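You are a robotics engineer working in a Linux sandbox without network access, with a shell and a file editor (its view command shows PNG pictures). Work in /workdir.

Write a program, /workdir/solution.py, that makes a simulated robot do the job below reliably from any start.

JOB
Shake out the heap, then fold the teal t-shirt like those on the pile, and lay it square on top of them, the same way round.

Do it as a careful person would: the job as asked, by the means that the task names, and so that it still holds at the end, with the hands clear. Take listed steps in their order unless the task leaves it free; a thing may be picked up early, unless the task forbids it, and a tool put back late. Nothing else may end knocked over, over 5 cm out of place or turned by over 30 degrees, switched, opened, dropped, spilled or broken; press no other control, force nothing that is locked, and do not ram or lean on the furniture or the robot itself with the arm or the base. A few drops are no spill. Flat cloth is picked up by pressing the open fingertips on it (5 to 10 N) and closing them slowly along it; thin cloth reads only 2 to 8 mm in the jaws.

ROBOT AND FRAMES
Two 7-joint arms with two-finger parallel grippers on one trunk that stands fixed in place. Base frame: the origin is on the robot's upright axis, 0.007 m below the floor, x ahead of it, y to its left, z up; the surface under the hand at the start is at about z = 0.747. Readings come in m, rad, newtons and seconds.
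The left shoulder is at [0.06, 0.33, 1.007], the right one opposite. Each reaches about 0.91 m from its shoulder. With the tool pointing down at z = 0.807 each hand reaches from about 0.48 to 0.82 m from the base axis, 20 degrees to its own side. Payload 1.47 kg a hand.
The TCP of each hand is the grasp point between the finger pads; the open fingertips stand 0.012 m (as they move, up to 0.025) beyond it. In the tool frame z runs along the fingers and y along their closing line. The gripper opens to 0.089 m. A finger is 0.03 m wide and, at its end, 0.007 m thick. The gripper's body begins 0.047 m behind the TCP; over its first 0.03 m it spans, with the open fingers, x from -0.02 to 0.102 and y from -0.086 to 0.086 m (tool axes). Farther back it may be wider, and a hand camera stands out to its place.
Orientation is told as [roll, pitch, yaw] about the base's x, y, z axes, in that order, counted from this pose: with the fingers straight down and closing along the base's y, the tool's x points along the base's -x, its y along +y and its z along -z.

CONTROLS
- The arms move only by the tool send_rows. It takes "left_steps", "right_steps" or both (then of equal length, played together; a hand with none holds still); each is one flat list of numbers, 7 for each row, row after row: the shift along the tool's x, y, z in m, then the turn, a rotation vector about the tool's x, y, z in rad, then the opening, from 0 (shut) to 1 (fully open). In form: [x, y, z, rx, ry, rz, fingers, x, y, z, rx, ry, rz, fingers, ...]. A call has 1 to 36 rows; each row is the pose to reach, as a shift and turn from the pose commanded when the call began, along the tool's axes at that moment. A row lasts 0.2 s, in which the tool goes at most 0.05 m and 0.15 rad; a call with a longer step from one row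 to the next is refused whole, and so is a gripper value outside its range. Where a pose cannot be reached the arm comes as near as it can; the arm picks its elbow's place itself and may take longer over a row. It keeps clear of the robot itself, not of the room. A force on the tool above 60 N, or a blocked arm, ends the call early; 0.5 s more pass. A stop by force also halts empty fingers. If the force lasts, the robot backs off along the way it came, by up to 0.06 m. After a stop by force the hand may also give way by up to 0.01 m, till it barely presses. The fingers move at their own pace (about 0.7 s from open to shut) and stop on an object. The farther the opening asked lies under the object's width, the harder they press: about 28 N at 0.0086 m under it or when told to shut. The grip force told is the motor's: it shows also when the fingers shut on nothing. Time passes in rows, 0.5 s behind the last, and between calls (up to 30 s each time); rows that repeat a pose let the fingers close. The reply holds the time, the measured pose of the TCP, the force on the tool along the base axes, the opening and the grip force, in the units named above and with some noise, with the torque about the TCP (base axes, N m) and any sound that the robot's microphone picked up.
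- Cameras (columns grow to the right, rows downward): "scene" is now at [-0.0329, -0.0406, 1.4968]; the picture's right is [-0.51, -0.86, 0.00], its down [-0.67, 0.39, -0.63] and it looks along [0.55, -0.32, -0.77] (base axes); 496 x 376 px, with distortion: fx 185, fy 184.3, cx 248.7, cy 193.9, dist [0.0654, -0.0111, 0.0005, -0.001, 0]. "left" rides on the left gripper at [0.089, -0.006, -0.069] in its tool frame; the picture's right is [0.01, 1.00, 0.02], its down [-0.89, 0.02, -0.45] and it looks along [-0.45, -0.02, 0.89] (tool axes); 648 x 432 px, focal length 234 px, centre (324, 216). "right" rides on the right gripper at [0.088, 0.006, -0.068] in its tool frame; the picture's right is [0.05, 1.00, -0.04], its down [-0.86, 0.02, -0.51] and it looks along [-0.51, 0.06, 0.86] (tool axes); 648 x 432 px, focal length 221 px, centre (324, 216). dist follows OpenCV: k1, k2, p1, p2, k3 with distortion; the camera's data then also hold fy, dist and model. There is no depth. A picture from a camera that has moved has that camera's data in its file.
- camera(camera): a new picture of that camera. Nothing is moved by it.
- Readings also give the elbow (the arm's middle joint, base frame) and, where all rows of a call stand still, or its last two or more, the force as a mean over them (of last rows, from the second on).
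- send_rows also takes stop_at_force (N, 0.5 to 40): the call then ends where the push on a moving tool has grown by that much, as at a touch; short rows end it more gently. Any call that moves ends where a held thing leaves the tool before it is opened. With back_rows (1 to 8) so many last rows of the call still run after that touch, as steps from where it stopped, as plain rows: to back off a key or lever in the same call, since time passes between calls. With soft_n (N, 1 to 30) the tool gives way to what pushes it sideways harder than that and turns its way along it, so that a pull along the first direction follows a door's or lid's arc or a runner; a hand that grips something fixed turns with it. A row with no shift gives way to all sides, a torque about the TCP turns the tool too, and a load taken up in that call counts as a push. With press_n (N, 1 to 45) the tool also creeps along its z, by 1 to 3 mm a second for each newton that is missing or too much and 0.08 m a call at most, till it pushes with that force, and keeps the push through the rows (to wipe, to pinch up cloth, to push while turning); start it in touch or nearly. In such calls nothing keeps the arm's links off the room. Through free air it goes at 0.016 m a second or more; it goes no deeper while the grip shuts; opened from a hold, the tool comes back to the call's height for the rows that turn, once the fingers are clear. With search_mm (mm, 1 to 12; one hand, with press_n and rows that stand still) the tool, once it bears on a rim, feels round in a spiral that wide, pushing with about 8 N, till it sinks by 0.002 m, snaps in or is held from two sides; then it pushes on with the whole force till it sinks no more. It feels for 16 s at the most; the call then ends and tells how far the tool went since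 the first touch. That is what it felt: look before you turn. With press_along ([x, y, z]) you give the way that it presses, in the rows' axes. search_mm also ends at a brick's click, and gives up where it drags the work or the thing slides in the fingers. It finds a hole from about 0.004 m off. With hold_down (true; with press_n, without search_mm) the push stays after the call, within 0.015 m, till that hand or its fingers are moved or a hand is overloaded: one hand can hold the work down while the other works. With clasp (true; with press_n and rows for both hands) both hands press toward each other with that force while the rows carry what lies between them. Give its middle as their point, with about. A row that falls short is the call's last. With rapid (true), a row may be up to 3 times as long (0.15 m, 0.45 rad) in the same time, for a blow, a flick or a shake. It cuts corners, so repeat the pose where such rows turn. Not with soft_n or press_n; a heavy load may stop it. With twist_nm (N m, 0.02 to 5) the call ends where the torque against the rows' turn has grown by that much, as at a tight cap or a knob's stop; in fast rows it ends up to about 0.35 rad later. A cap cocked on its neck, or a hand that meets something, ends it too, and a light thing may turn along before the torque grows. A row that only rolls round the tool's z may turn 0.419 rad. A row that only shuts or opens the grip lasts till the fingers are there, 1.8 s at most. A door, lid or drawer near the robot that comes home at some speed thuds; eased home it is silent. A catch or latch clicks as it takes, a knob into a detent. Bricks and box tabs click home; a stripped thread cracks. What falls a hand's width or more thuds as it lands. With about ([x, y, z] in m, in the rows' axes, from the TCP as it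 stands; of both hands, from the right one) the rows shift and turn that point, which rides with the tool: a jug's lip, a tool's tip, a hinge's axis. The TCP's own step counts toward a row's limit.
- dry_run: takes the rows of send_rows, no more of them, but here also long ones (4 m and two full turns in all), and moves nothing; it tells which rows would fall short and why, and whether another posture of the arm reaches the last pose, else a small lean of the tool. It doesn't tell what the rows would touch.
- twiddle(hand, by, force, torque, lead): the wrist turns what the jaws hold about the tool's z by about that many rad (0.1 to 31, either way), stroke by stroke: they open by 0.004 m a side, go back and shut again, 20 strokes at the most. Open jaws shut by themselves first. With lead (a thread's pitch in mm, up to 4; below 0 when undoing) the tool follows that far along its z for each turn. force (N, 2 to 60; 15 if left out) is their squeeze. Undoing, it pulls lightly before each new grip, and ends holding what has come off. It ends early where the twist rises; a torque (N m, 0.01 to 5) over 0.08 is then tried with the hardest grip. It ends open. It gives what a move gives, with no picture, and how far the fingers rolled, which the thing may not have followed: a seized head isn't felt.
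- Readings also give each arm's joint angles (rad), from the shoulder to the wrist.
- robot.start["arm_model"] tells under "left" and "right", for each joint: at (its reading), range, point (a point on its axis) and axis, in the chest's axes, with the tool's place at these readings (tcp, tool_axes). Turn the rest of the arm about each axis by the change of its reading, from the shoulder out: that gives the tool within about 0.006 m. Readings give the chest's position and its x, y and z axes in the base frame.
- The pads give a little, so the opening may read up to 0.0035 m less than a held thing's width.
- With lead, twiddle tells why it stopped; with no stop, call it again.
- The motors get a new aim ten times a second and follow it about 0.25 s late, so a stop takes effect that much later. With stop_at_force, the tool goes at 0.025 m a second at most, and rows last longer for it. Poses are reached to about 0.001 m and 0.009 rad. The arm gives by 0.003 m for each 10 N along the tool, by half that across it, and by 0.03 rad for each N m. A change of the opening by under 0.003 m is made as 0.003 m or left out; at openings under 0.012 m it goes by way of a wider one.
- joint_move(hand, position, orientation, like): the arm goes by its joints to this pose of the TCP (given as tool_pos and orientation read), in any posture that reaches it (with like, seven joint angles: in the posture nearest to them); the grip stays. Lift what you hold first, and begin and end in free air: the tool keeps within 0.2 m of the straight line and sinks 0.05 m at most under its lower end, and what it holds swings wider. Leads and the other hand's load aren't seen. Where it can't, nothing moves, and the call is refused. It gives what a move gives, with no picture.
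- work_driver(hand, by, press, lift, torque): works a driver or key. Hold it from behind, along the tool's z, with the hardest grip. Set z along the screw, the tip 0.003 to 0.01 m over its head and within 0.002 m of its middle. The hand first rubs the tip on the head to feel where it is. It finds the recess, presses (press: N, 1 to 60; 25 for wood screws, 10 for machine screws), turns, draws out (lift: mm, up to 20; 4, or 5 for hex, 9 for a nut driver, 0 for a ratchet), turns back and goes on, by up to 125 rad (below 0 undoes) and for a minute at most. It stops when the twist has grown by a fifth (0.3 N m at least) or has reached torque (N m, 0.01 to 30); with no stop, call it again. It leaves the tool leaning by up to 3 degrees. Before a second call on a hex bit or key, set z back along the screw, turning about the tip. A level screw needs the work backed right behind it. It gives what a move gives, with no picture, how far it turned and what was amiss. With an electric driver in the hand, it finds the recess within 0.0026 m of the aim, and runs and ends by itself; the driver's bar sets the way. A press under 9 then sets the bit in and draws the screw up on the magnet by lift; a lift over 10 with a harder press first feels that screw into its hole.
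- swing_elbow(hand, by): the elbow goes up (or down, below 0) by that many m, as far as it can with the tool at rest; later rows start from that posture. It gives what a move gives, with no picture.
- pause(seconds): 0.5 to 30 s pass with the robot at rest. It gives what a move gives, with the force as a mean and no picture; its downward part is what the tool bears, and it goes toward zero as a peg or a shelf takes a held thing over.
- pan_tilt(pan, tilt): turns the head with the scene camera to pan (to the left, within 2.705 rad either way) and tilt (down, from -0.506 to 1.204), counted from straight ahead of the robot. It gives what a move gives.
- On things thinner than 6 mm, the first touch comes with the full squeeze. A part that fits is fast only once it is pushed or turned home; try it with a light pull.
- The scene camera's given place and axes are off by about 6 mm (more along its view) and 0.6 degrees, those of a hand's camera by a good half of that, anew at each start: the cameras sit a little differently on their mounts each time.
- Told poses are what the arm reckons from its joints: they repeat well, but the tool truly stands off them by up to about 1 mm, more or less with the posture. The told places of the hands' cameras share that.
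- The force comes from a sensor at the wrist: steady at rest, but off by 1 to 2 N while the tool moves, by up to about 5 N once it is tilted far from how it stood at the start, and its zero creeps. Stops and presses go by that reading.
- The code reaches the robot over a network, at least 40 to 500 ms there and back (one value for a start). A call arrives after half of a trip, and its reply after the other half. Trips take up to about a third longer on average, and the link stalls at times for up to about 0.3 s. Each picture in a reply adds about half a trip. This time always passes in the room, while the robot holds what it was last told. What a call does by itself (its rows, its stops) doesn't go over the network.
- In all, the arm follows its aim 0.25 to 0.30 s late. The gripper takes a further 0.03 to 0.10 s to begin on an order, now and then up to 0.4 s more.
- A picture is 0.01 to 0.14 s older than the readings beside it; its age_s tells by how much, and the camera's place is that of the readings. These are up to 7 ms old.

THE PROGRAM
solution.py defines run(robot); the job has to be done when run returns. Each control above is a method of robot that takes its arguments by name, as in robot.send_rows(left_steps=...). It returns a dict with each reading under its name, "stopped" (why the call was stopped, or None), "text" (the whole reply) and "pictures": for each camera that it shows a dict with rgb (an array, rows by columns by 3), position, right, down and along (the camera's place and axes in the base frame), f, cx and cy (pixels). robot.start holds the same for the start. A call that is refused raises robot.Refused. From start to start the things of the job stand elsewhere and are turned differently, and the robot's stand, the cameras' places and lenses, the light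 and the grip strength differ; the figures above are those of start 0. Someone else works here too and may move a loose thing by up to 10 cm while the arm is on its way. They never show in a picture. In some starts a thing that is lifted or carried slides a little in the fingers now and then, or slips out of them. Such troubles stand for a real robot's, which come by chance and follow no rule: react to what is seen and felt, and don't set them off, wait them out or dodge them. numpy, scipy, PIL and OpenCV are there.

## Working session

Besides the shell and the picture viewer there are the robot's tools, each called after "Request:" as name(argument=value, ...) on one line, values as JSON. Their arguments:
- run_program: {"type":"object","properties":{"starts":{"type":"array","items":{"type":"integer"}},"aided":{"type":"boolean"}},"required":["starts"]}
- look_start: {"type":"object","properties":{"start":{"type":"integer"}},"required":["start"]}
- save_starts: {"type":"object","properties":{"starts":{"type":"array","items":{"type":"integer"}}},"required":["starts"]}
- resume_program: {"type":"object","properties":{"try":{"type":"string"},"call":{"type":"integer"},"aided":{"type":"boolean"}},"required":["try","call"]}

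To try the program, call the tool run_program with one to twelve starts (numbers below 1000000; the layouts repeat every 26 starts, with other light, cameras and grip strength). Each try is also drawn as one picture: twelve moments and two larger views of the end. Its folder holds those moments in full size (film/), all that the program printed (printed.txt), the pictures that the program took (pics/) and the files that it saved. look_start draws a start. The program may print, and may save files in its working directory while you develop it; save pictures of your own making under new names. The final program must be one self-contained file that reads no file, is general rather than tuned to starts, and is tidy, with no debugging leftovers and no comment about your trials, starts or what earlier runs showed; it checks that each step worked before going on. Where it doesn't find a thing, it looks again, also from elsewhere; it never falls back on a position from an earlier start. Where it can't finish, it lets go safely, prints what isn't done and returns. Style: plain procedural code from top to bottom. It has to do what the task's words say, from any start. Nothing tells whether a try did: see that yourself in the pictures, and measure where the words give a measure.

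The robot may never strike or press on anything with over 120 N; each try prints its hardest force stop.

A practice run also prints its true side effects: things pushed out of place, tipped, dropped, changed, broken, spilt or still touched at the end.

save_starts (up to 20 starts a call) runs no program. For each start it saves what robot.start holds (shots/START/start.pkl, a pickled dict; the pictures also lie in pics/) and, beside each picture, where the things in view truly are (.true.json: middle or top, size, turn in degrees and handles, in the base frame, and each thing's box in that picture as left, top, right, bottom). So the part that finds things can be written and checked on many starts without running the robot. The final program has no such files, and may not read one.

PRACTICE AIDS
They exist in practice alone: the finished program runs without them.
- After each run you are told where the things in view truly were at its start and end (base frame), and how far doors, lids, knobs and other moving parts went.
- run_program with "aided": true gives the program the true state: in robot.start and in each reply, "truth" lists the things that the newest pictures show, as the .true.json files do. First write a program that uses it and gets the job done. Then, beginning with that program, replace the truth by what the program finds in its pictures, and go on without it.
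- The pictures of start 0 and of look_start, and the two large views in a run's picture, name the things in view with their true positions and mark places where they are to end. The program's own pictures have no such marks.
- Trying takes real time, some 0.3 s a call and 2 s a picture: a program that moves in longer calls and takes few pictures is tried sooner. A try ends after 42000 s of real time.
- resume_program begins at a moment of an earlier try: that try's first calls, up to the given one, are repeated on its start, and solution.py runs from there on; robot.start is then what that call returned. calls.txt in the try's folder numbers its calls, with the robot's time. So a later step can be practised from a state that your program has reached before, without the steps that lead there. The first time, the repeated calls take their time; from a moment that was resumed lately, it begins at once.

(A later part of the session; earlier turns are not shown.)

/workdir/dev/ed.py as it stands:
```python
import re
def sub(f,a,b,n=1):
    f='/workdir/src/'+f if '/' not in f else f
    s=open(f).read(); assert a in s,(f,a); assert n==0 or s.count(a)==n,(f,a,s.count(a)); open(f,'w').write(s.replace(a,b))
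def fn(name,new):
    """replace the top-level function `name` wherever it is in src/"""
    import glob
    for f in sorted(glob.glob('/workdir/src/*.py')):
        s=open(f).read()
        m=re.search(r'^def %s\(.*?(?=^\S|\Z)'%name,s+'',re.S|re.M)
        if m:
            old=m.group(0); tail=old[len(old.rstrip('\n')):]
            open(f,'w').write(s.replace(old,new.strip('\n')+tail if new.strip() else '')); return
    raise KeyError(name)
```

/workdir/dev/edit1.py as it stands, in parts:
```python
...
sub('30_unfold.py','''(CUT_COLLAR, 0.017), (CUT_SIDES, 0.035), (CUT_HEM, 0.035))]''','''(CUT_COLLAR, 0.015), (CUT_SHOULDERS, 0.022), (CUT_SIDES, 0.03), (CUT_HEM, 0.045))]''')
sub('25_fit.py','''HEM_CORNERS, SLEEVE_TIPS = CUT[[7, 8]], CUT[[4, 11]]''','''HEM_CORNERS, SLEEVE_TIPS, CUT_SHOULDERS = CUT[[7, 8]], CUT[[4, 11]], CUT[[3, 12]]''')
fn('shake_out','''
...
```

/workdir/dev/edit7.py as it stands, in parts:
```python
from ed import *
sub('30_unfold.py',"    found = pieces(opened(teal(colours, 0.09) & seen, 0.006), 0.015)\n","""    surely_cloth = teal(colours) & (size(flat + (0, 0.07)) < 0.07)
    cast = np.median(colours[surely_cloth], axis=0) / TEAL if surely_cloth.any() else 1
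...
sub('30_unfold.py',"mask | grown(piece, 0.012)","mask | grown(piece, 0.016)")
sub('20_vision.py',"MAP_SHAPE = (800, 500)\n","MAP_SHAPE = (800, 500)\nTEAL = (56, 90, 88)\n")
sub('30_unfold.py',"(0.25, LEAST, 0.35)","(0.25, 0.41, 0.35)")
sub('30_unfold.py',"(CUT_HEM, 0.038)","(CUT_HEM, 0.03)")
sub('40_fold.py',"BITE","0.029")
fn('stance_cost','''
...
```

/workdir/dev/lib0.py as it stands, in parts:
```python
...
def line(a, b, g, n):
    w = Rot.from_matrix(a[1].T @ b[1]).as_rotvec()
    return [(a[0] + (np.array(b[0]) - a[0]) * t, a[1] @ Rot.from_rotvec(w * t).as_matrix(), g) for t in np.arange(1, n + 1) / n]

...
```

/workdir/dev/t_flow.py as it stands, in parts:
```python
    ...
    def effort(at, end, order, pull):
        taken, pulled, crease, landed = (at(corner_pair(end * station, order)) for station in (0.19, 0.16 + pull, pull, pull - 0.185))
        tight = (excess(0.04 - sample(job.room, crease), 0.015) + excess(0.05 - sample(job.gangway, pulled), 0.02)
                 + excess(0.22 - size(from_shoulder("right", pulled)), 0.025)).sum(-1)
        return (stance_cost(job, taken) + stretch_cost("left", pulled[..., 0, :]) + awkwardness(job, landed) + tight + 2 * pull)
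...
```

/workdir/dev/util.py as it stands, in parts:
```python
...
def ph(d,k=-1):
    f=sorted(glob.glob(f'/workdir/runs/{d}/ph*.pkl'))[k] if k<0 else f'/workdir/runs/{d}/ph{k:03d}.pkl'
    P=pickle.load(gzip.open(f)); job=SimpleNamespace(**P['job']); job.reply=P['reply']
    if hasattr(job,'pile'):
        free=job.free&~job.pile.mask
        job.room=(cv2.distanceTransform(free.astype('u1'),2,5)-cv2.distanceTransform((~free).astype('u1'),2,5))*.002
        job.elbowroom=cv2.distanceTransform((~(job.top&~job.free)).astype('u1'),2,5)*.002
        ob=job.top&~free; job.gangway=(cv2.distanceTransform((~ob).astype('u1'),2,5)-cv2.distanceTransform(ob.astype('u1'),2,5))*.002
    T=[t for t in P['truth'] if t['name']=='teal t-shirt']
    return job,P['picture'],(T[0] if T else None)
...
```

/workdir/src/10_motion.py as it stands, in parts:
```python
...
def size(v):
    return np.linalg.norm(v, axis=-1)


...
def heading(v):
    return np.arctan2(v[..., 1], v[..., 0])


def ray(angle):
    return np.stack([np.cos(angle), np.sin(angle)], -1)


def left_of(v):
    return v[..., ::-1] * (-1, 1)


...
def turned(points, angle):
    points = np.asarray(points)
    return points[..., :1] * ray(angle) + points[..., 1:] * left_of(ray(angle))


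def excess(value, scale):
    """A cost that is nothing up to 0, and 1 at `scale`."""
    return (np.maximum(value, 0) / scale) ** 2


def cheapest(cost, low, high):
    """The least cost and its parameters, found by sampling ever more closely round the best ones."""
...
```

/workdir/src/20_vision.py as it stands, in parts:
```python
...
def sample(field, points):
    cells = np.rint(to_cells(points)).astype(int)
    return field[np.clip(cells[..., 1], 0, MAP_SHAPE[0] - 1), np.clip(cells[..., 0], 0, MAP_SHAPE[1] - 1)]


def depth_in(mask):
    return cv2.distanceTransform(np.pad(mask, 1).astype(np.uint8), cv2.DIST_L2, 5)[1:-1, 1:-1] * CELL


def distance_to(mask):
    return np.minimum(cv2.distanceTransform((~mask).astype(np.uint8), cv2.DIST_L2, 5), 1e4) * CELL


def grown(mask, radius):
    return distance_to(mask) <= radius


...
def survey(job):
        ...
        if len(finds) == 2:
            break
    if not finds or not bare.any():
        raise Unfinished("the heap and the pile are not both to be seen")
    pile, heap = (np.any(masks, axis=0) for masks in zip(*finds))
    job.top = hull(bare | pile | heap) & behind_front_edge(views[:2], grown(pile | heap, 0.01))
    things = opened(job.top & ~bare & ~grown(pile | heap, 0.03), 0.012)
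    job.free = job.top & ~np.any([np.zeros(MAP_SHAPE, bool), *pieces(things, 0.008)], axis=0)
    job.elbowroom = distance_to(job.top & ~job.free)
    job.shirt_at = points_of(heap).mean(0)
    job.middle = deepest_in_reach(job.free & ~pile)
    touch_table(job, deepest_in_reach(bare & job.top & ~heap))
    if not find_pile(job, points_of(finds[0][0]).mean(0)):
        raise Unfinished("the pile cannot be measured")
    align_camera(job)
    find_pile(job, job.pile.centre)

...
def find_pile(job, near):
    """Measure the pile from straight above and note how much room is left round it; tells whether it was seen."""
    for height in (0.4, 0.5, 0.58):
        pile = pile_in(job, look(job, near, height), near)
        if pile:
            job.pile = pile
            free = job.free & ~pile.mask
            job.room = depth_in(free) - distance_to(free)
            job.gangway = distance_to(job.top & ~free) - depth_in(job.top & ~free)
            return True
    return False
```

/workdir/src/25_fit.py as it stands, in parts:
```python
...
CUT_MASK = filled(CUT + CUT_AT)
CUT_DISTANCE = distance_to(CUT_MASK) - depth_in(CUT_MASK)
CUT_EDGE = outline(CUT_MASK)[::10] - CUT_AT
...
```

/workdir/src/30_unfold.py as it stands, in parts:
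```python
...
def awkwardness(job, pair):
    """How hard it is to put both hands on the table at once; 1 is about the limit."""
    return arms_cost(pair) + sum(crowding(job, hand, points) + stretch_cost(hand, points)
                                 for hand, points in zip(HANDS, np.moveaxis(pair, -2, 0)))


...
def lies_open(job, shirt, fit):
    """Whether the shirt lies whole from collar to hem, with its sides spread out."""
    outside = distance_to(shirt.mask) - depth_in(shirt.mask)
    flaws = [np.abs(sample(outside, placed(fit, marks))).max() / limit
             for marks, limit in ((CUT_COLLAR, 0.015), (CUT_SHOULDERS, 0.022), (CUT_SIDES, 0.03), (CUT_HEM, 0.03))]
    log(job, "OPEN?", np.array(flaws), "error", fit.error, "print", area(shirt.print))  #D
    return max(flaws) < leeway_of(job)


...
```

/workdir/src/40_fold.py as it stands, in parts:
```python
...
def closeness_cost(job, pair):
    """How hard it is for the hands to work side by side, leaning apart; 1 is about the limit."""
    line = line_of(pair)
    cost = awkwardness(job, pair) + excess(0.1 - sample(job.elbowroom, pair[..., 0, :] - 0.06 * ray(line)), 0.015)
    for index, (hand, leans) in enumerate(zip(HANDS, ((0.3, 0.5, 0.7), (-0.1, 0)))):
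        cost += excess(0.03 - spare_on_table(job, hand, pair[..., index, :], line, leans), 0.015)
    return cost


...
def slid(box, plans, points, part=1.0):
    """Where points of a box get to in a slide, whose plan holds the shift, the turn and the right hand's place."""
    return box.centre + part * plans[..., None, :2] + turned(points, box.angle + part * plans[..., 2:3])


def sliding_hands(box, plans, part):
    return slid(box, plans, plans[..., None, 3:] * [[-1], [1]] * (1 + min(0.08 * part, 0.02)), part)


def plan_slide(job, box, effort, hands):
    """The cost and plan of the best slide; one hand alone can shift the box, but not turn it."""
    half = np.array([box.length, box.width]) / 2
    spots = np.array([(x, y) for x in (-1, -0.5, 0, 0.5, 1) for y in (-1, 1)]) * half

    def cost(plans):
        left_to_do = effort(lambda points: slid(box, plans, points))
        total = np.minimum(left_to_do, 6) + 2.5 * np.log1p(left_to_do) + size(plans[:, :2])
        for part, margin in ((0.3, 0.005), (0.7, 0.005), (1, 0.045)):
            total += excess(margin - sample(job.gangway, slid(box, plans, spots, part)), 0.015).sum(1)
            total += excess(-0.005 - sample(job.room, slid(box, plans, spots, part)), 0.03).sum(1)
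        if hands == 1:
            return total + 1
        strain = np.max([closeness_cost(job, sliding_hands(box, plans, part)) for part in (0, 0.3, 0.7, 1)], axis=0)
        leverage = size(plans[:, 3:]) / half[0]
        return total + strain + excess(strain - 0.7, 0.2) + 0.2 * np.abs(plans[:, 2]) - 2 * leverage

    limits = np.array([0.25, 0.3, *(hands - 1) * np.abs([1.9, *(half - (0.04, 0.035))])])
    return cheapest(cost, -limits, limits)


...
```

View /workdir/view/a.png

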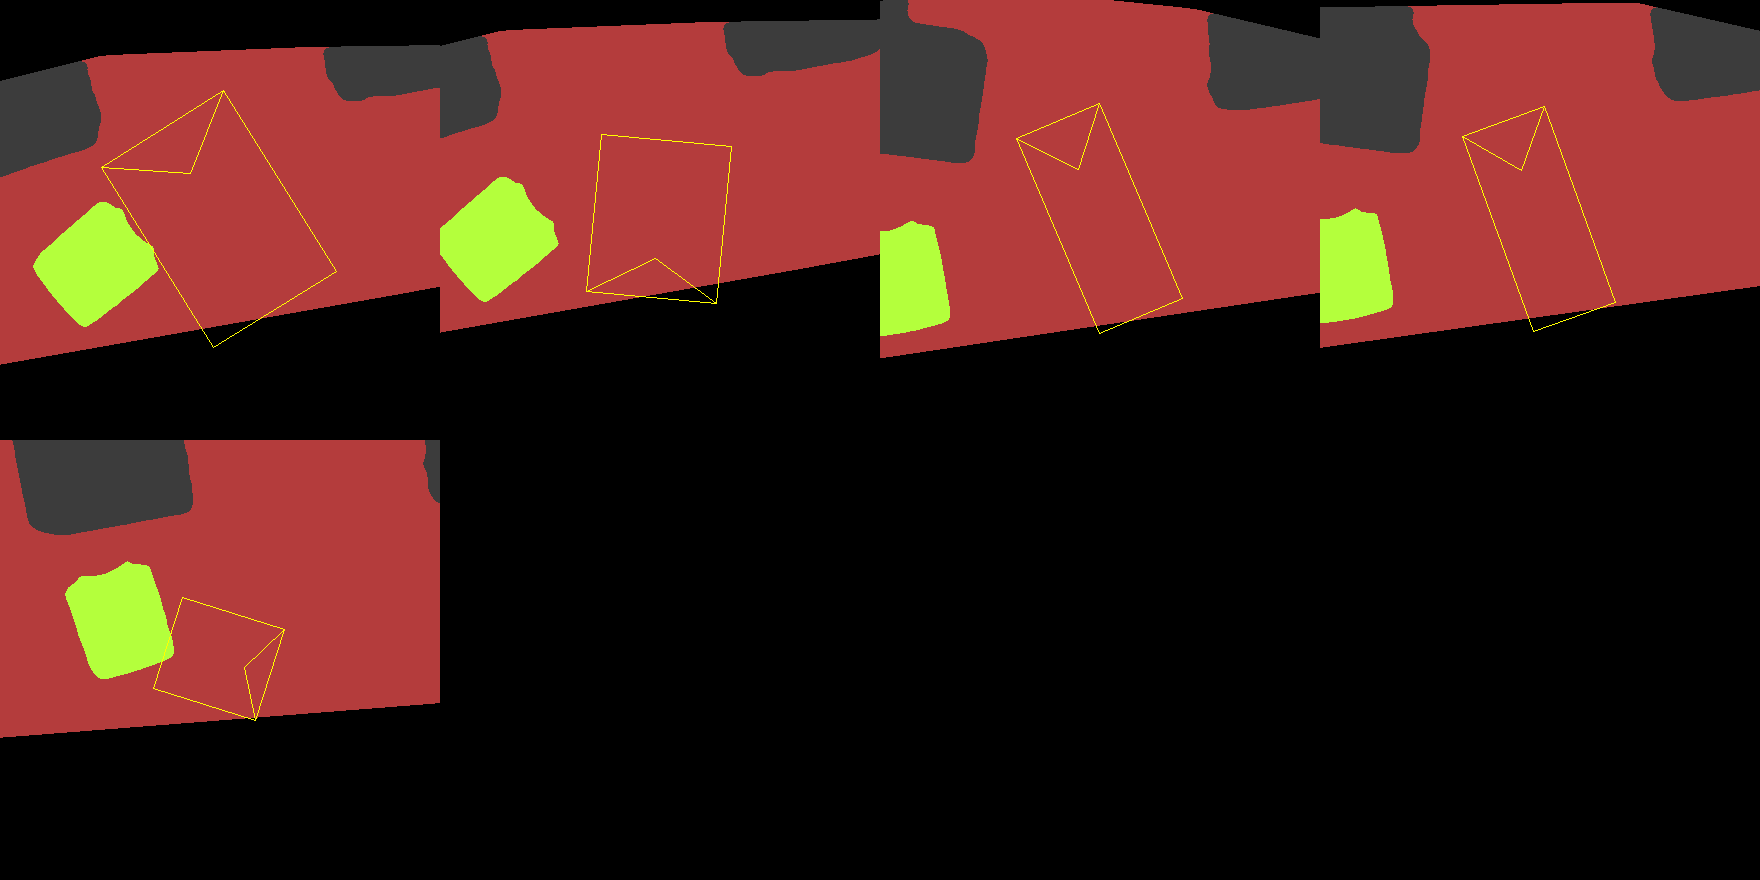

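```bash
cd /workdir && cat > dev/edit8.py <<'E'
from ed import *
sub('40_fold.py',"    cost = awkwardness(job, pair) + excess(0.1 - sample(job.elbowroom, pair[..., 0, :] - 0.06 * ray(line)), 0.015)\n",
"""    left_back = pair[..., :1, :] + turned([(-0.07, y) for y in (-0.09, -0.03, 0.03, 0.09)], line[..., None])
    cost = awkwardness(job, pair) + excess(0.022 - sample(job.elbowroom, left_back).min(-1), 0.01)
""")
sub('40_fold.py',"    spots = np.array([(x, y) for x in (-1, -0.5, 0, 0.5, 1) for y in (-1, 1)]) * half\n",
"""    spots = np.array([spot for x in (-1, -0.5, 0, 0.5) for spot in ((x, 1), (1, -x), (-x, -1), (-1, x))]) * half
""")
sub('20_vision.py',"def grown(mask, radius):",'''def outside_of(mask):
    """The distance from a mask's outline, below zero within it."""
    return distance_to(mask) - depth_in(mask)


def grown(mask, radius):''')
sub('20_vision.py',"job.elbowroom = distance_to(job.top & ~job.free)","job.elbowroom = outside_of(job.top & ~job.free)")
sub('20_vision.py',"""            job.room = depth_in(free) - distance_to(free)
            job.gangway = distance_to(job.top & ~free) - depth_in(job.top & ~free)
""","""            job.room, job.gangway = -outside_of(free), outside_of(job.top & ~free)
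""")
sub('25_fit.py',"distance_to(CUT_MASK) - depth_in(CUT_MASK)","outside_of(CUT_MASK)")
sub('25_fit.py',"distance_to(shirt.mask) - depth_in(shirt.mask)","outside_of(shirt.mask)")
sub('30_unfold.py',"distance_to(shirt.mask) - depth_in(shirt.mask)","outside_of(shirt.mask)")
sub('/workdir/dev/util.py',"job.elbowroom=cv2.distanceTransform((~(job.top&~job.free)).astype('u1'),2,5)*.002","job.elbowroom=(cv2.distanceTransform((~(job.top&~job.free)).astype('u1'),2,5)-cv2.distanceTransform(((job.top&~job.free)).astype('u1'),2,5))*.002")
E
python3 dev/edit8.py; python3 dev/t_slide.py '03[023]' | cut -c1-300
```

```text
130 strip  | 2.9>0.3 [-0.03  0.1   0.  ] => 0.3 (-1, 0.03) clear 0.365
   packet  | 7.7>0.0 [-0.12  0.05 -0.04] line -0.98..-1.02 lean 0.44 st 0.4 => 0.0
131 strip  => 0.3 (1, 0) clear 0.069
   packet  | 388.5>88.3 [0.03 0.13 1.09] line -2.12..-1.03 lean 0.15 st 0.7 | 88.3>0.2 [0.05 0.01 1.48] line -2.45..-0.97 lean 0.18 st 0.5 => 0.2
STUCK [ 0.597 -0.347] 0.5573222971246876 [ 0.508 -0.102] -0.8723202519940045 [(np.float64(18.436322421496524), array([ 0.032, -0.029,  0.   ,  0.   ,  0.   ])), (np.float64(15.631127640007259), array([ 0.04 , -0.033,  0.244, -0.083, -0.11 ]))] 35.848874702632166
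134 strip  => 20.4 (1, 0.03) clear 0.080
STUCK [ 0.547 -0.427] 3.048741222979741 [ 0.508 -0.102] -0.8723202519940045 [(np.float64(23.14709646040459), array([0.057, 0.03 , 0.   , 0.   , 0.   ])), (np.float64(21.184941006557054), array([ 0.051,  0.03 ,  0.007, -0.051,  0.096]))] 554.094458860867
   packet  => 565.3
135 strip  | 35.3>2.3 [-0.05  0.02  0.  ] => 2.3 (1, 0.03) clear 0.061
   packet  | 331.0>141.4 [ 0.07  0.1  -0.85] line -1.22..-2.07 lean 0.02 st 0.0 | 141.4>1.4 [-0.07 -0.   -1.47] line -0.93..-2.40 lean 0.35 st 0.7 => 1.4
136 strip  | 87.3>2.3 [-0.06  0.05  0.  ] | 2.3>0.6 [ 0.04 -0.04  0.32] line -2.25..-1.93 lean 0.41 st 0.0 => 0.6 (1, 0.06) clear 0.113
   packet  | 437.8>141.6 [ 0.07  0.09 -0.64] line -1.91..-2.56 lean 0.44 st 0.3 | 141.6>29.3 [-0.01 -0.   -1.53] line -1.06..-2.59 lean 0.26 st 0.6 | 29.3>0.0 [ 0.   -0.02 -0.65] line -1.26..-1.91 lean 0.23 st 0.0 => 0.0
137 strip  | 8.1>1.1 [-0.05  0.08  0.  ] => 1.1 (-1, 0) clear 0.414
   packet  | 85.8>0.0 [-0.17  0.03 -0.11] line -1.04..-1.15 lean 0.29 st 0.1 => 0.0
138 strip  | 1.4>0.3 [0.03 0.11 0.  ] => 0.3 (-1, 0.09) clear 0.320
   packet  => 0.1
139 strip  | 6.9>0.5 [0.01 0.1  0.  ] => 0.5 (-1, 0.06) clear 0.377
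   packet  | 82.5>0.0 [-0.25 -0.03 -0.08] line -1.08..-1.16 lean 0.26 st 0.3 => 0.0
140 strip  | 6.9>0.9 [-0.03  0.02  0.  ] => 0.9 (1, 0.03) clear 0.065
   packet  | 470.0>159.1 [ 0.05  0.13 -0.37] line -2.17..-2.55 lean 0.23 st 0.1 | 159.1>61.6 [-0.01 -0.01 -1.53] line -1.06..-2.59 lean 0.36 st 0.2 | 61.6>0.0 [ 0.   0.  -0.9] line -1.16..-2.05 lean 0.28 st 0.0 => 0.0
141 strip  | 9.3>2.2 [-0.03  0.06  0.  ] => 2.2 (-1, 0) clear 0.396
157 strip  => 0.6 (-1, 0.03) clear 0.421
   packet  => 0.4
158 strip  => 0.7 (-1, 0.09) clear 0.400
   packet  => 0.5
STUCK [ 0.55  -0.388] 0.40277478987860516 [0.43  0.013] 0.20395781917960853 [(np.float64(14.054719669139535), array([-0.005,  0.008,  0.   ,  0.   ,  0.   ])), (np.float64(51.06013757383204), array([-0.003, -0.009,  0.118, -0.022, -0.055]))] 11.518403928364554
161 strip  => 14.3 (1, 0) clear 0.064
   packet  | 544.3>170.0 [-0.03  0.15 -0.44] line -1.90..-2.34 lean 0.26 st 0.1 | 170.0>91.2 [ 0.04  0.01 -1.35] line -1.07..-2.42 lean 0.36 st 0.1 | 91.2>0.0 [ 0.05 -0.03 -1.06] line -1.05..-2.11 lean 0.39 st 0.2 => 0.0
162 strip  | 12.5>0.6 [-0.01  0.    0.12] line -2.02..-1.91 lean 0.37 st 0.0 => 0.6 (1, 0.03) clear 0.109
   packet  | 446.4>156.0 [ 0.02  0.1  -0.38] line -2.13..-2.52 lean 0.22 st 0.1 | 156.0>92.4 [ 0.01 -0.02 -1.29] line -1.12..-2.41 lean 0.37 st 0.0 | 92.4>0.0 [-0.   -0.02 -1.16] line -1.14..-2.30 lean 0.39 st 0.0 => 0.0
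STUCK [ 0.454 -0.385] 0.04399262111370961 [ 0.432 -0.032] -0.5688885346509593 [(np.float64(15.572883890325524), array([-0., -0.,  0.,  0.,  0.])), (np.float64(27.051239725364262), array([ 0.003,  0.012,  0.048,  0.022, -0.055]))] 26.639200611875268
163 strip  | 38.3>26.7 [-0.01 -0.01  0.  ] => 26.7 (1, 0) clear 0.070
   packet  | 359.1>152.7 [ 0.05  0.1  -0.55] line -1.86..-2.41 lean 0.41 st 0.1 | 152.7>59.5 [-0.   -0.01 -1.31] line -1.13..-2.43 lean 0.25 st 0.3 | 59.5>0.0 [ 0.03 -0.03 -0.9 ] line -1.18..-2.08 lean 0.33 st 0.0 => 0.0
165 strip  | 6.2>0.6 [-0.    0.09  0.  ] => 0.6 (-1, 0.06) clear 0.375
   packet  | 28.5>0.0 [-0.17  0.02  0.01] line -1.18..-1.17 lean 0.40 st 0.1 => 0.0
166 strip  => 1.5 (1, 0) clear 0.076
   packet  | 445.5>157.9 [ 0.04  0.1  -0.35] line -2.18..-2.53 lean 0.26 st 0.1 | 157.9>60.5 [-0.01 -0.01 -1.52] line -1.07..-2.58 lean 0.33 st 0.3 | 60.5>0.0 [-0.    0.   -0.89] line -1.16..-2.05 lean 0.27 st 0.0 => 0.0
167 strip  | 8.3>2.5 [-0.03  0.06  0.  ] => 2.5 (-1, 0) clear 0.404
   packet  | 29.6>0.0 [-0.14  0.09  0.  ] line -1.07..-1.07 lean 0.44 st 0.9 => 0.0
182 strip  | 3.5>0.4 [-0.03  0.04  0.  ] => 0.4 (1, 0.06) clear 0.065
   packet  | 433.7>78.4 [-0.03  0.15  1.24] line -2.33..-1.09 lean 0.27 st 0.3 | 78.4>0.1 [ 0.1  -0.03  1.46] line -2.40..-0.94 lean 0.29 st 0.7 => 0.1
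183 strip  => 0.5 (1, 0.03) clear 0.096
   packet  | 237.6>79.6 [-0.01  0.14  1.32] line -2.35..-1.03 lean 0.17 st 0.7 | 79.6>0.2 [ 0.11 -0.03  1.44] line -2.37..-0.93 lean 0.38 st 0.5 => 0.2
185 strip  | 19.6>1.0 [-0.03  0.06  0.  ] => 1.0 (1, 0.06) clear 0.090
   packet  | 457.6>262.1 [-0.06  0.01 -0.66] line -1.48..-2.14 lean 0.42 st 0.0 | 262.1>176.0 [ 0.05 -0.05 -0.82] line -1.03..-1.86 lean 0.43 st 0.3 | 176.0>48.9 [-0.03  0.03 -0.92] line -1.11..-2.03 lean 0.47 st 0.4 | 48.9>0.0 [ 0.01 -0.02 -0.81] line -1.08..-1.89 lean 0.31 st 0.1 => 0.0
STUCK [ 0.517 -0.379] 0.34663824760847817 [0.429 0.013] 0.20388583143273387 [(np.float64(14.270218079659188), array([0.022, 0.008, 0.   , 0.   , 0.   ])), (np.float64(29.238603562825528), array([ 0.023,  0.007,  0.372, -0.031, -0.052]))] 11.541229900276237
187 strip  | 21.6>4.8 [-0.03  0.02  0.  ] => 4.8 (1, 0.03) clear 0.064
   packet  | 567.7>163.4 [ 0.03  0.19 -0.58] line -1.95..-2.52 lean 0.30 st 0.2 | 163.4>89.9 [ 0.   -0.04 -1.34] line -1.03..-2.38 lean 0.43 st 0.3 | 89.9>0.0 [-0.    0.   -1.11] line -1.08..-2.19 lean 0.47 st 0.5 => 0.0
188 strip  | 64.1>1.4 [-0.06  0.03  0.  ] => 1.4 (1, 0.06) clear 0.107
   packet  | 448.6>145.0 [ 0.06  0.1  -0.64] line -1.90..-2.54 lean 0.39 st 0.1 | 145.0>33.7 [-0.01 -0.   -1.54] line -1.05..-2.60 lean 0.32 st 0.5 | 33.7>0.0 [ 0.   -0.02 -0.69] line -1.16..-1.86 lean 0.25 st 0.0 => 0.0
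STUCK [ 0.451 -0.379] 0.014312877194370355 [ 0.432 -0.033] -0.5696077295659734 [(np.float64(15.577723379015652), array([ 0.002, -0.008,  0.   ,  0.   ,  0.   ])), (np.float64(69.29519846630517), array([ 0.01 ,  0.037, -0.106,  0.024, -0.051]))] 27.693919011996385
189 strip  | 45.9>26.4 [-0.02 -0.    0.  ] => 26.4 (1, 0) clear 0.069
190 strip  => 0.6 (1, 0.06) clear 0.070
191 strip  | 6.0>0.4 [-0.05  0.1   0.  ] => 0.4 (-1, 0) clear 0.437
   packet  | 54.2>0.0 [-0.23 -0.   -0.11] line -1.02..-1.13 lean 0.41 st 0.3 => 0.0
192 strip  | 10.4>0.7 [-0.03  0.04  0.  ] => 0.7 (1, 0.06) clear 0.059
   packet  | 420.1>143.2 [ 0.07  0.09 -0.52] line -1.90..-2.42 lean 0.37 st 0.6 | 143.2>55.6 [ 0.01 -0.01 -1.48] line -1.09..-2.58 lean 0.41 st 0.1 | 55.6>0.0 [ 0.    0.   -0.85] line -1.15..-1.99 lean 0.35 st 0.0 => 0.0
193 strip  | 24.7>2.4 [-0.08  0.03  0.  ] => 2.4 (1, 0.09) clear 0.101
   packet  | 496.8>199.9 [ 0.03  0.07 -0.46] line -1.86..-2.32 lean 0.43 st 0.1 | 199.9>103.5 [-0.   -0.   -1.18] line -1.17..-2.35 lean 0.35 st 0.2 | 103.5>0.0 [-0.   -0.01 -1.21] line -1.13..-2.35 lean 0.42 st 0.4 => 0.0
```

```bash
cd /workdir && cat > dev/edit9.py <<'E'
from ed import *
fn('plan_slide','''
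def plan_slide(job, box, effort, hands):
    """The cost and plan of the best slide; one hand alone can shift the box, but not turn it."""
    half = np.array([box.length, box.width]) / 2
    rim = np.array([spot for x in (-1, -0.5, 0, 0.5) for spot in ((x, 1), (1, -x), (-x, -1), (-1, x))]) * half
    inner = np.abs(half - (0.028, 0.019))

    def cost(plans):
        left_to_do = effort(lambda points: slid(box, plans, points))
        total = np.minimum(left_to_do, 6) + 2.5 * np.log1p(left_to_do) + size(plans[:, :2])
        for part, margin in ((0.3, 0.005), (0.7, 0.005), (1, 0.045)):
            total += excess(margin - sample(job.gangway, slid(box, plans, rim, part)).min(1), 0.012)
            total += excess(-0.005 - sample(job.room, slid(box, plans, rim, part)).min(1), 0.025)
        if hands == 1:
            return total + 1
        strain = np.max([closeness_cost(job, sliding_hands(box, plans, part)) for part in (0, 0.3, 0.7, 1)], axis=0)
        fingers = np.abs(plans[:, 3:]) + 0.025 * np.abs(left_of(ray(heading(plans[:, 3:]))))
        total += excess(fingers - inner, 0.004).sum(1) - 2 * size(plans[:, 3:]) / half[0]
        return total + strain + excess(strain - 0.9, 0.25) + 0.2 * np.abs(plans[:, 2])

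    limits = np.array([0.25, 0.3, *(hands - 1) * np.array([1.9, *inner])])
    return cheapest(cost, -limits, limits)
''')
E
python3 dev/edit9.py; python3 dev/t_slide.py '03[023]' | cut -c1-260 | sed 's/ line [^|=]*lean/ l/g'
```

```text
130 strip  | 2.9>0.3 [-0.03  0.1   0.  ] l 0.47 st 0.8 => 0.3 (-1, 0.03) clear 0.366
   packet  | 7.7>0.0 [-0.12  0.05  0.02] l 0.35 st 0.2 => 0.0
131 strip  => 0.3 (1, 0) clear 0.069
   packet  | 388.5>116.5 [-0.01  0.16 -0.46] l 0.36 st 0.0 | 116.5>50.6 [ 0.1  -0.05 -1.55] l 0.35 st 0.6 | 50.6>0.0 [-0.02 -0.01 -0.84] l 0.28 st 0.0 => 0.0
STUCK [ 0.597 -0.347] 0.5573222971246876 [ 0.508 -0.102] -0.8723202519940045 [(np.float64(18.92594205440687), array([ 0.039, -0.028,  0.   ,  0.   ,  0.   ])), (np.float64(16.06262209141324), array([ 0.052, -0.03 ,  0.303, -0.097, -0.109]))] 46.271396649652765
134 strip  => 20.4 (1, 0.03) clear 0.080
STUCK [ 0.547 -0.427] 3.048741222979741 [ 0.508 -0.102] -0.8723202519940045 [(np.float64(23.265213663194718), array([0.057, 0.03 , 0.   , 0.   , 0.   ])), (np.float64(21.149094037080907), array([ 0.065,  0.036,  0.059, -0.057,  0.099]))] 582.4824498373165
   packet  => 565.3
135 strip  | 35.3>2.1 [-0.04  0.01  0.07] l 0.39 st 0.3 => 2.1 (1, 0.03) clear 0.067
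   packet  | 331.0>144.8 [ 0.06  0.09 -0.79] l -0.00 st 0.0 | 144.8>11.4 [-0.04 -0.02 -1.28] l 0.21 st 0.9 | 11.4>0.0 [ 0.04  0.01 -0.38] l 0.00 st 0.0 => 0.0
136 strip  | 87.3>0.4 [-0.03  0.05  0.3 ] l 0.40 st 0.1 => 0.4 (1, 0.03) clear 0.108
   packet  | 437.8>135.6 [ 0.06  0.06 -0.89] l 0.37 st 0.0 | 135.6>13.0 [-0.01 -0.   -1.5 ] l 0.37 st 0.9 | 13.0>0.0 [ 0.01 -0.   -0.5 ] l 0.28 st 0.0 => 0.0
137 strip  | 8.1>1.1 [-0.05  0.08  0.  ] => 1.1 (-1, 0) clear 0.415
   packet  | 85.8>0.0 [-0.17  0.03 -0.02] l 0.26 st 0.1 => 0.0
138 strip  | 1.4>0.1 [-0.07  0.09 -0.13] l 0.46 st 0.5 => 0.1 (-1, 0) clear 0.381
   packet  => 0.1
139 strip  | 6.9>0.4 [-0.03  0.08  0.16] l 0.45 st 0.5 => 0.4 (-1, 0) clear 0.444
   packet  | 82.5>0.0 [-0.24 -0.02 -0.08] l 0.20 st 0.2 => 0.0
140 strip  | 6.9>0.5 [-0.03 -0.    0.13] l 0.44 st 0.2 => 0.5 (1, 0.03) clear 0.069
   packet  | 470.0>132.8 [ 0.    0.12 -0.61] l 0.35 st 0.0 | 132.8>44.0 [ 0.02 -0.02 -1.46] l 0.40 st 0.4 | 44.0>0.0 [ 0.   -0.01 -0.78] l 0.25 st 0.0 => 0.0
141 strip  | 9.3>1.9 [0.02 0.04 0.13] l 0.48 st 0.6 => 1.9 (-1, 0.06) clear 0.357
157 strip  => 0.6 (-1, 0.03) clear 0.421
   packet  => 0.4
158 strip  => 0.7 (-1, 0.09) clear 0.400
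   packet  => 0.5
STUCK [ 0.55  -0.388] 0.40277478987860516 [0.43  0.013] 0.20395781917960853 [(np.float64(14.328664654574341), array([-0.006,  0.008,  0.   ,  0.   ,  0.   ])), (np.float64(13.003822698747198), array([ 0.   , -0.001,  0.047,  0.001, -0.071]))] 12.55713339253822
161 strip  => 14.3 (1, 0) clear 0.064
   packet  | 544.3>143.2 [-0.    0.11 -1.08] l 0.31 st 0.0 | 143.2>15.0 [-0.01  0.01 -1.4 ] l 0.35 st 0.7 | 15.0>0.0 [ 0.02 -0.01 -0.47] l 0.21 st 0.0 => 0.0
162 strip  | 12.5>0.7 [-0.01 -0.    0.12] l 0.42 st 0.0 => 0.7 (1, 0.03) clear 0.108
   packet  | 446.4>135.8 [ 0.    0.08 -0.72] l 0.32 st 0.0 | 135.8>26.0 [ 0.01 -0.01 -1.5 ] l 0.35 st 0.6 | 26.0>0.0 [ 0.01 -0.02 -0.63] l 0.23 st 0.0 => 0.0
163 strip  | 38.3>1.8 [-0.02 -0.02  0.28] l 0.41 st 0.0 => 1.8 (1, 0.06) clear 0.105
   packet  | 359.1>135.9 [ 0.02  0.11 -0.59] l 0.32 st 0.0 | 135.9>50.5 [ 0.03 -0.02 -1.34] l 0.35 st 0.5 | 50.5>0.0 [ 0.02 -0.04 -0.83] l 0.33 st 0.0 => 0.0
165 strip  | 6.2>0.4 [-0.04  0.08  0.19] l 0.40 st 0.3 => 0.4 (-1, 0) clear 0.441
   packet  | 28.5>0.0 [-0.2   0.02  0.01] l 0.36 st 0.1 => 0.0
166 strip  | 1.5>0.4 [-0.02  0.    0.1 ] l 0.41 st 0.0 => 0.4 (1, 0.03) clear 0.068
   packet  | 445.5>132.3 [ 0.    0.1  -0.59] l 0.35 st 0.0 | 132.3>45.5 [ 0.02 -0.02 -1.41] l 0.28 st 0.4 | 45.5>0.0 [-0.   -0.   -0.79] l 0.24 st 0.0 => 0.0
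167 strip  | 8.3>2.5 [-0.03  0.05  0.01] l 0.42 st 0.7 => 2.5 (-1, 0) clear 0.400
   packet  | 29.6>0.0 [-0.12  0.09  0.04] l 0.37 st 0.6 => 0.0
182 strip  | 3.5>0.3 [-0.02  0.01  0.13] l 0.42 st 0.0 => 0.3 (1, 0.03) clear 0.077
   packet  | 433.7>77.2 [-0.02  0.15  1.25] l 0.30 st 0.3 | 77.2>0.1 [ 0.1  -0.03  1.46] l 0.33 st 0.6 => 0.1
183 strip  => 0.5 (1, 0.03) clear 0.096
   packet  | 237.6>57.0 [-0.02  0.13  1.43] l 0.30 st 1.0 | 57.0>0.0 [ 0.12 -0.02  1.43] l 0.31 st 0.9 => 0.0
185 strip  | 19.6>0.8 [-0.03  0.08 -0.12] l 0.42 st 0.5 => 0.8 (1, 0.03) clear 0.081
   packet  | 457.6>212.8 [-0.04  0.01 -0.94] l 0.40 st 0.0 | 212.8>123.8 [ 0.02 -0.02 -0.94] l 0.32 st 0.1 | 123.8>2.4 [-0.02 -0.01 -1.15] l 0.42 st 0.9 => 2.4
STUCK [ 0.508 -0.37 ] 0.30270042444930156 [0.429 0.013] 0.20388583143273387 [(np.float64(14.738562214140384), array([0.002, 0.   , 0.   , 0.   , 0.   ])), (np.float64(13.440263204854901), array([ 0.031,  0.012, -0.024, -0.002, -0.068]))] 14.579162123922293
187 strip  | 21.6>4.2 [-0.03  0.03 -0.04] l 0.42 st 0.5 => 4.2 (1, 0.03) clear 0.061
   packet  | 567.7>140.3 [ 0.04  0.17 -1.09] l 0.44 st 0.2 | 140.3>8.8 [-0.02  0.   -1.58] l 0.43 st 0.6 | 8.8>0.0 [ 0.03  0.01 -0.33] l 0.36 st 0.0 => 0.0
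188 strip  | 64.1>0.7 [-0.03  0.01  0.25] l 0.41 st 0.1 => 0.7 (1, 0.03) clear 0.108
   packet  | 448.6>135.0 [ 0.03  0.1  -0.77] l 0.35 st 0.0 | 135.0>25.4 [ 0.01 -0.01 -1.52] l 0.41 st 0.5 | 25.4>0.0 [ 0.01 -0.02 -0.59] l 0.30 st 0.0 => 0.0
189 strip  | 45.9>1.3 [-0.03 -0.01  0.3 ] l 0.43 st 0.2 => 1.3 (1, 0.06) clear 0.107
190 strip  => 0.6 (1, 0.06) clear 0.070
191 strip  | 6.0>0.4 [-0.05  0.1   0.02] l 0.39 st 0.7 => 0.4 (-1, 0) clear 0.439
   packet  | 54.2>0.0 [-0.22 -0.   -0.01] l 0.38 st 0.3 => 0.0
192 strip  | 10.4>0.4 [-0.03  0.02  0.12] l 0.43 st 0.1 => 0.4 (1, 0.03) clear 0.068
   packet  | 420.1>131.3 [ 0.04  0.09 -0.6 ] l 0.40 st 0.0 | 131.3>55.1 [ 0.05 -0.01 -1.4 ] l 0.40 st 0.2 | 55.1>0.0 [ 0.    0.   -0.85] l 0.37 st 0.0 => 0.0
193 strip  | 24.7>2.5 [-0.07  0.04 -0.2 ] l 0.42 st 0.8 => 2.5 (1, 0.03) clear 0.077
   packet  | 496.8>159.5 [ 0.01  0.03 -0.95] l 0.36 st 0.0 | 159.5>49.4 [ 0.01  0.02 -1.12] l 0.37 st 0.3 | 49.4>0.0 [-0.    0.   -0.83] l 0.29 st 0.0 => 0.0
```

```bash
cd /workdir && ls && wc -l src/*.py && cat build.sh && cat src/10_motion.py
```

```text
__pycache__
build.sh
dev
old
pics
runs
shots
solution.py
src
start0
view
  219 src/10_motion.py
  377 src/20_vision.py
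   80 src/25_fit.py
  436 src/30_unfold.py
  338 src/40_fold.py
   26 src/90_run.py
 1476 total
#!/bin/bash
# ./build.sh [extra files]  -> solution.py with logging ; ./build.sh final -> clean
cd /workdir
if [ "$1" = final ]; then cat src/*.py | grep -v '#D$' > solution.py; else cat src/*.py "$@" dev/debug.py > solution.py; fi
python3 -m py_compile solution.py && wc -l solution.py
python3 dev/names.py
"""Shake out a heaped t-shirt, fold it like those on the pile and lay it on top of them."""
from contextlib import suppress
from types import SimpleNamespace

import cv2
import numpy as np
from scipy import ndimage, optimize
from scipy.spatial.transform import Rotation

HANDS = ("left", "right")
SHOULDER = {"left": np.array([0.06, 0.33, 1.007]), "right": np.array([0.06, -0.33, 1.007])}
REST = {"left": np.array([0.38, 0.50, 1.12]), "right": np.array([0.42, -0.50, 1.15])}
WRIST_REACH, WRIST_OFFSET, HAND_LENGTH, FINGERTIP = 0.649, 0.076, 0.247, 0.025
FULL_GAP = 0.089
NOMINAL_TABLE = 0.747
PILE_HEIGHT = 0.036
ROUNDS = 26
FINGERS_DOWN, TOOL_AT_ZERO = np.diag([1.0, -1, -1]), np.diag([-1.0, 1, -1])
TILTS = np.dstack(np.meshgrid(*[np.linspace(-1.32, 1.32, 67)] * 2)).reshape(-1, 2)


class Unfinished(Exception):
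    """The job cannot go on."""


# ---------------------------------------------------------------- geometry

def size(v):
    return np.linalg.norm(v, axis=-1)


def unit(v):
    return np.asarray(v, float) / max(size(v), 1e-9)


def heading(v):
    return np.arctan2(v[..., 1], v[..., 0])


def ray(angle):
    return np.stack([np.cos(angle), np.sin(angle)], -1)


def left_of(v):
    return v[..., ::-1] * (-1, 1)


def wrap(angle, period=2 * np.pi):
    return (angle + period / 2) % period - period / 2


def turned(points, angle):
    points = np.asarray(points)
    return points[..., :1] * ray(angle) + points[..., 1:] * left_of(ray(angle))


def excess(value, scale):
    """A cost that is nothing up to 0, and 1 at `scale`."""
    return (np.maximum(value, 0) / scale) ** 2


def cheapest(cost, low, high):
    """The least cost and its parameters, found by sampling ever more closely round the best ones."""
    random = np.random.default_rng(0)
    plans = random.uniform(low, high, (8000, len(low)))
    for width in (0.08, 0.04, 0.02, 0.01):
        best = plans[np.argsort(cost(plans))[:20]]
        plans = np.clip(random.normal(np.repeat(best, 100, axis=0), width * np.subtract(high, low)), low, high)
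    costs = cost(plans)
    return costs.min(), plans[np.argmin(costs)]


# ---------------------------------------------------------------- arm motion
# A pose is the TCP's x, y and z, the heading of the tool's x, the fingers' tilt toward x and y, and their gap.

def axes(pose):
    tilt = Rotation.from_rotvec([pose[5], -pose[4], 0])
    return (tilt * Rotation.from_euler("z", pose[3])).as_matrix() @ FINGERS_DOWN


def pointing(tilt):
    angle = size(tilt)[..., None]
    return np.concatenate([tilt * np.sinc(angle / np.pi), -np.cos(angle)], -1)


def where(job, hand):
    measured = Rotation.from_euler("xyz", job.reply[hand + "_orientation"]).as_matrix() @ TOOL_AT_ZERO
    tilt = unit(measured[:2, 2]) * np.arccos(np.clip(-measured[2, 2], -1, 1))
    yaw = heading(Rotation.from_rotvec([-tilt[1], tilt[0], 0]).apply(measured[:, 0]))
    yaw = job.yaw[hand] + wrap(yaw - job.yaw[hand])
    return np.array([*job.reply[hand + "_tool_pos"], yaw, *tilt, job.gap[hand]])


def fingertips(pose):
    return pose[:3] + FINGERTIP * pointing(pose[4:6])


def changed(pose, shift=(0, 0, 0), gap=None):
    return np.array([*(pose[:3] + shift), *pose[3:6], pose[6] if gap is None else gap])


def from_shoulder(hand, points):
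    return np.asarray(points)[..., :2] - SHOULDER[hand][:2]


def spare_reach(hand, tips, tilt):
    """How far the arm is from being stretched."""
    fingers = pointing(tilt)
    wrist = tips - (HAND_LENGTH + FINGERTIP) * fingers - SHOULDER[hand]
    axial = (wrist * fingers).sum(-1)
    radial = np.sqrt(np.maximum(size(wrist) ** 2 - axial ** 2, 0))
    return WRIST_REACH - np.hypot(axial, radial - WRIST_OFFSET)


def spare_on_table(job, hand, points, yaw, leans):
    """The most reach that a hand has to spare with both fingertips on the table."""
    tips = np.insert(points, 2, job.table, axis=-1)
    return np.max([spare_reach(hand, tips, lean * ray(yaw)) for lean in leans], axis=0)


def pose_at(job, hand, point, height, yaw, gap=0.0, lean=0.0, roll=0.0):
    """The pose with the fingertips' lowest corner at a height over a point, tilted as wanted if the reach allows.

    Leaning keeps both fingertips equally high, and rolling does not.
    """
    tilts = TILTS + (lean, roll)
    corner = np.abs(np.sin(tilts)) @ (0.012, 0.006 + gap / 2)
    tips = np.column_stack([point + 0.011 * np.tanh(5 * tilts[:, :1]) * ray(yaw), job.table + height + corner])
    cost = TILTS ** 2 @ (1, 1 + 300 * gap) + 300 * np.maximum(0.015 - spare_reach(hand, tips, turned(tilts, yaw)), 0)
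    wrists = tips - HAND_LENGTH * pointing(turned(tilts, yaw))
    cost += 300 * sum(np.maximum(0.27 - size(from_shoulder(side, wrists)), 0) for side in HANDS)
    too_flat = (tilts[:, 0] < -0.3 - 5 * height) | (size(tilts) > 0.9 + 2 * height)
    best = np.argmin(cost + 1000 * too_flat)
    tilt = turned(tilts[best], yaw)
    return np.array([*(tips[best] - FINGERTIP * pointing(tilt)), yaw, *tilt, gap])


def within_reach(hand, pose):
    """The pose, tilted farther outward if the arm needs that."""
    pose = pose.copy()
    for _ in range(60):
        if spare_reach(hand, fingertips(pose), pose[4:6]) < 0.012:
            pose[4:6] += 0.01 * unit(from_shoulder(hand, pose))
    return pose


def in_rows(job, routes, shift, turn, soft=False):
    """The routes cut into rows of a greatest shift and turn, the hands in step with each other."""
    routes = {hand: np.array([where(job, hand), *route]) for hand, route in routes.items()}
    legs = np.array([np.diff(route, axis=0) for route in routes.values()])
    rows = np.max([size(legs[..., :3]) / shift, (np.abs(legs[..., 3]) + size(legs[..., 4:6])) / turn,
                   soft * np.abs(legs[..., 6]) / 0.025], axis=(0, 1))
    marks = np.concatenate([[0], np.cumsum(np.maximum(np.ceil(rows), 1))])
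    times = sorted([*np.arange(1, marks[-1] + 1), *([0.4, marks[-1] - 0.4] if soft else [])])
    return {hand: np.array([np.interp(times, marks, column) for column in route.T]).T
            for hand, route in routes.items()}


def play(job, paths, **options):
    """Send one pose per row, or more rows where it is too far; tells whether all rows were played."""
    pace = 3 if options.get("rapid") else 1
    paths = in_rows(job, paths, 0.0495 * pace, 0.148 * pace)
    for first in range(0, len(next(iter(paths.values()))), 36):
        steps = {}
        for hand, path in paths.items():
            here = where(job, hand)
            frame = axes(here)
            steps[hand + "_steps"] = [
                float(value) for pose in path[first:first + 36] for value in (
                    *(frame.T @ (pose[:3] - here[:3])),
                    *Rotation.from_matrix(frame.T @ axes(pose)).as_rotvec(),
                    np.clip(pose[6] / FULL_GAP, 0, 1))]
        job.reply = job.robot.send_rows(**steps, **options)
        cut = bool(job.reply["stopped"]) or "out of reach" in job.reply["text"]
        for hand, path in paths.items():
            rows = path[first:first + 36]
            last = np.argmin(size(rows[:, :3] - job.reply[hand + "_tool_pos"])) if cut else -1
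            job.yaw[hand], job.gap[hand] = rows[last, 3], rows[last, 6]
        log_move(job, paths, options)  #D
        if cut:
            return False
    return True


def glide(job, routes, step=0.045, **options):
    """Move through waypoints, starting and ending softly."""
    return play(job, in_rows(job, routes, step, 0.14, soft=True), **options)


def lifted_clear(job, hand):
    here = where(job, hand)
    return changed(here, (0, 0, max(0.0, job.table + 0.16 - here[2])))


def unwind(job, hand, pose):
    """Bring an empty hand to a pose in free air with the elbow up and the wrist within its range, if it can."""
    outward = float(heading(from_shoulder(hand, pose)))
    with suppress(job.robot.Refused):
        job.reply = job.robot.joint_move(
            hand=hand, position=pose[:3].tolist(),
            orientation=Rotation.from_matrix(axes(pose) @ TOOL_AT_ZERO).as_euler("xyz").tolist(),
            like=[outward if hand == "right" else -outward, -0.2, 0, 1.7, 0, 1.5, 0])
        job.yaw[hand] = pose[3]
        log_move(job, {hand: [where(job, hand)]}, {"joint": 1})  #D


def travel(job, hand, pose):
    """Raise an empty hand and bring it to a pose, in a posture that leaves room for the other arm."""
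    arrived = size(where(job, hand) - pose) < 0.02 or glide(job, {hand: [lifted_clear(job, hand), pose]})
    if not arrived or abs(job.reply[hand + "_joint angles"][2]) > 0.3:
        unwind(job, hand, pose)


def rest_pose(hand):
    return np.array([*REST[hand], heading(from_shoulder(hand, REST[hand])), 0, 0, FULL_GAP])


def park(job, hand):
    travel(job, hand, rest_pose(hand))
```

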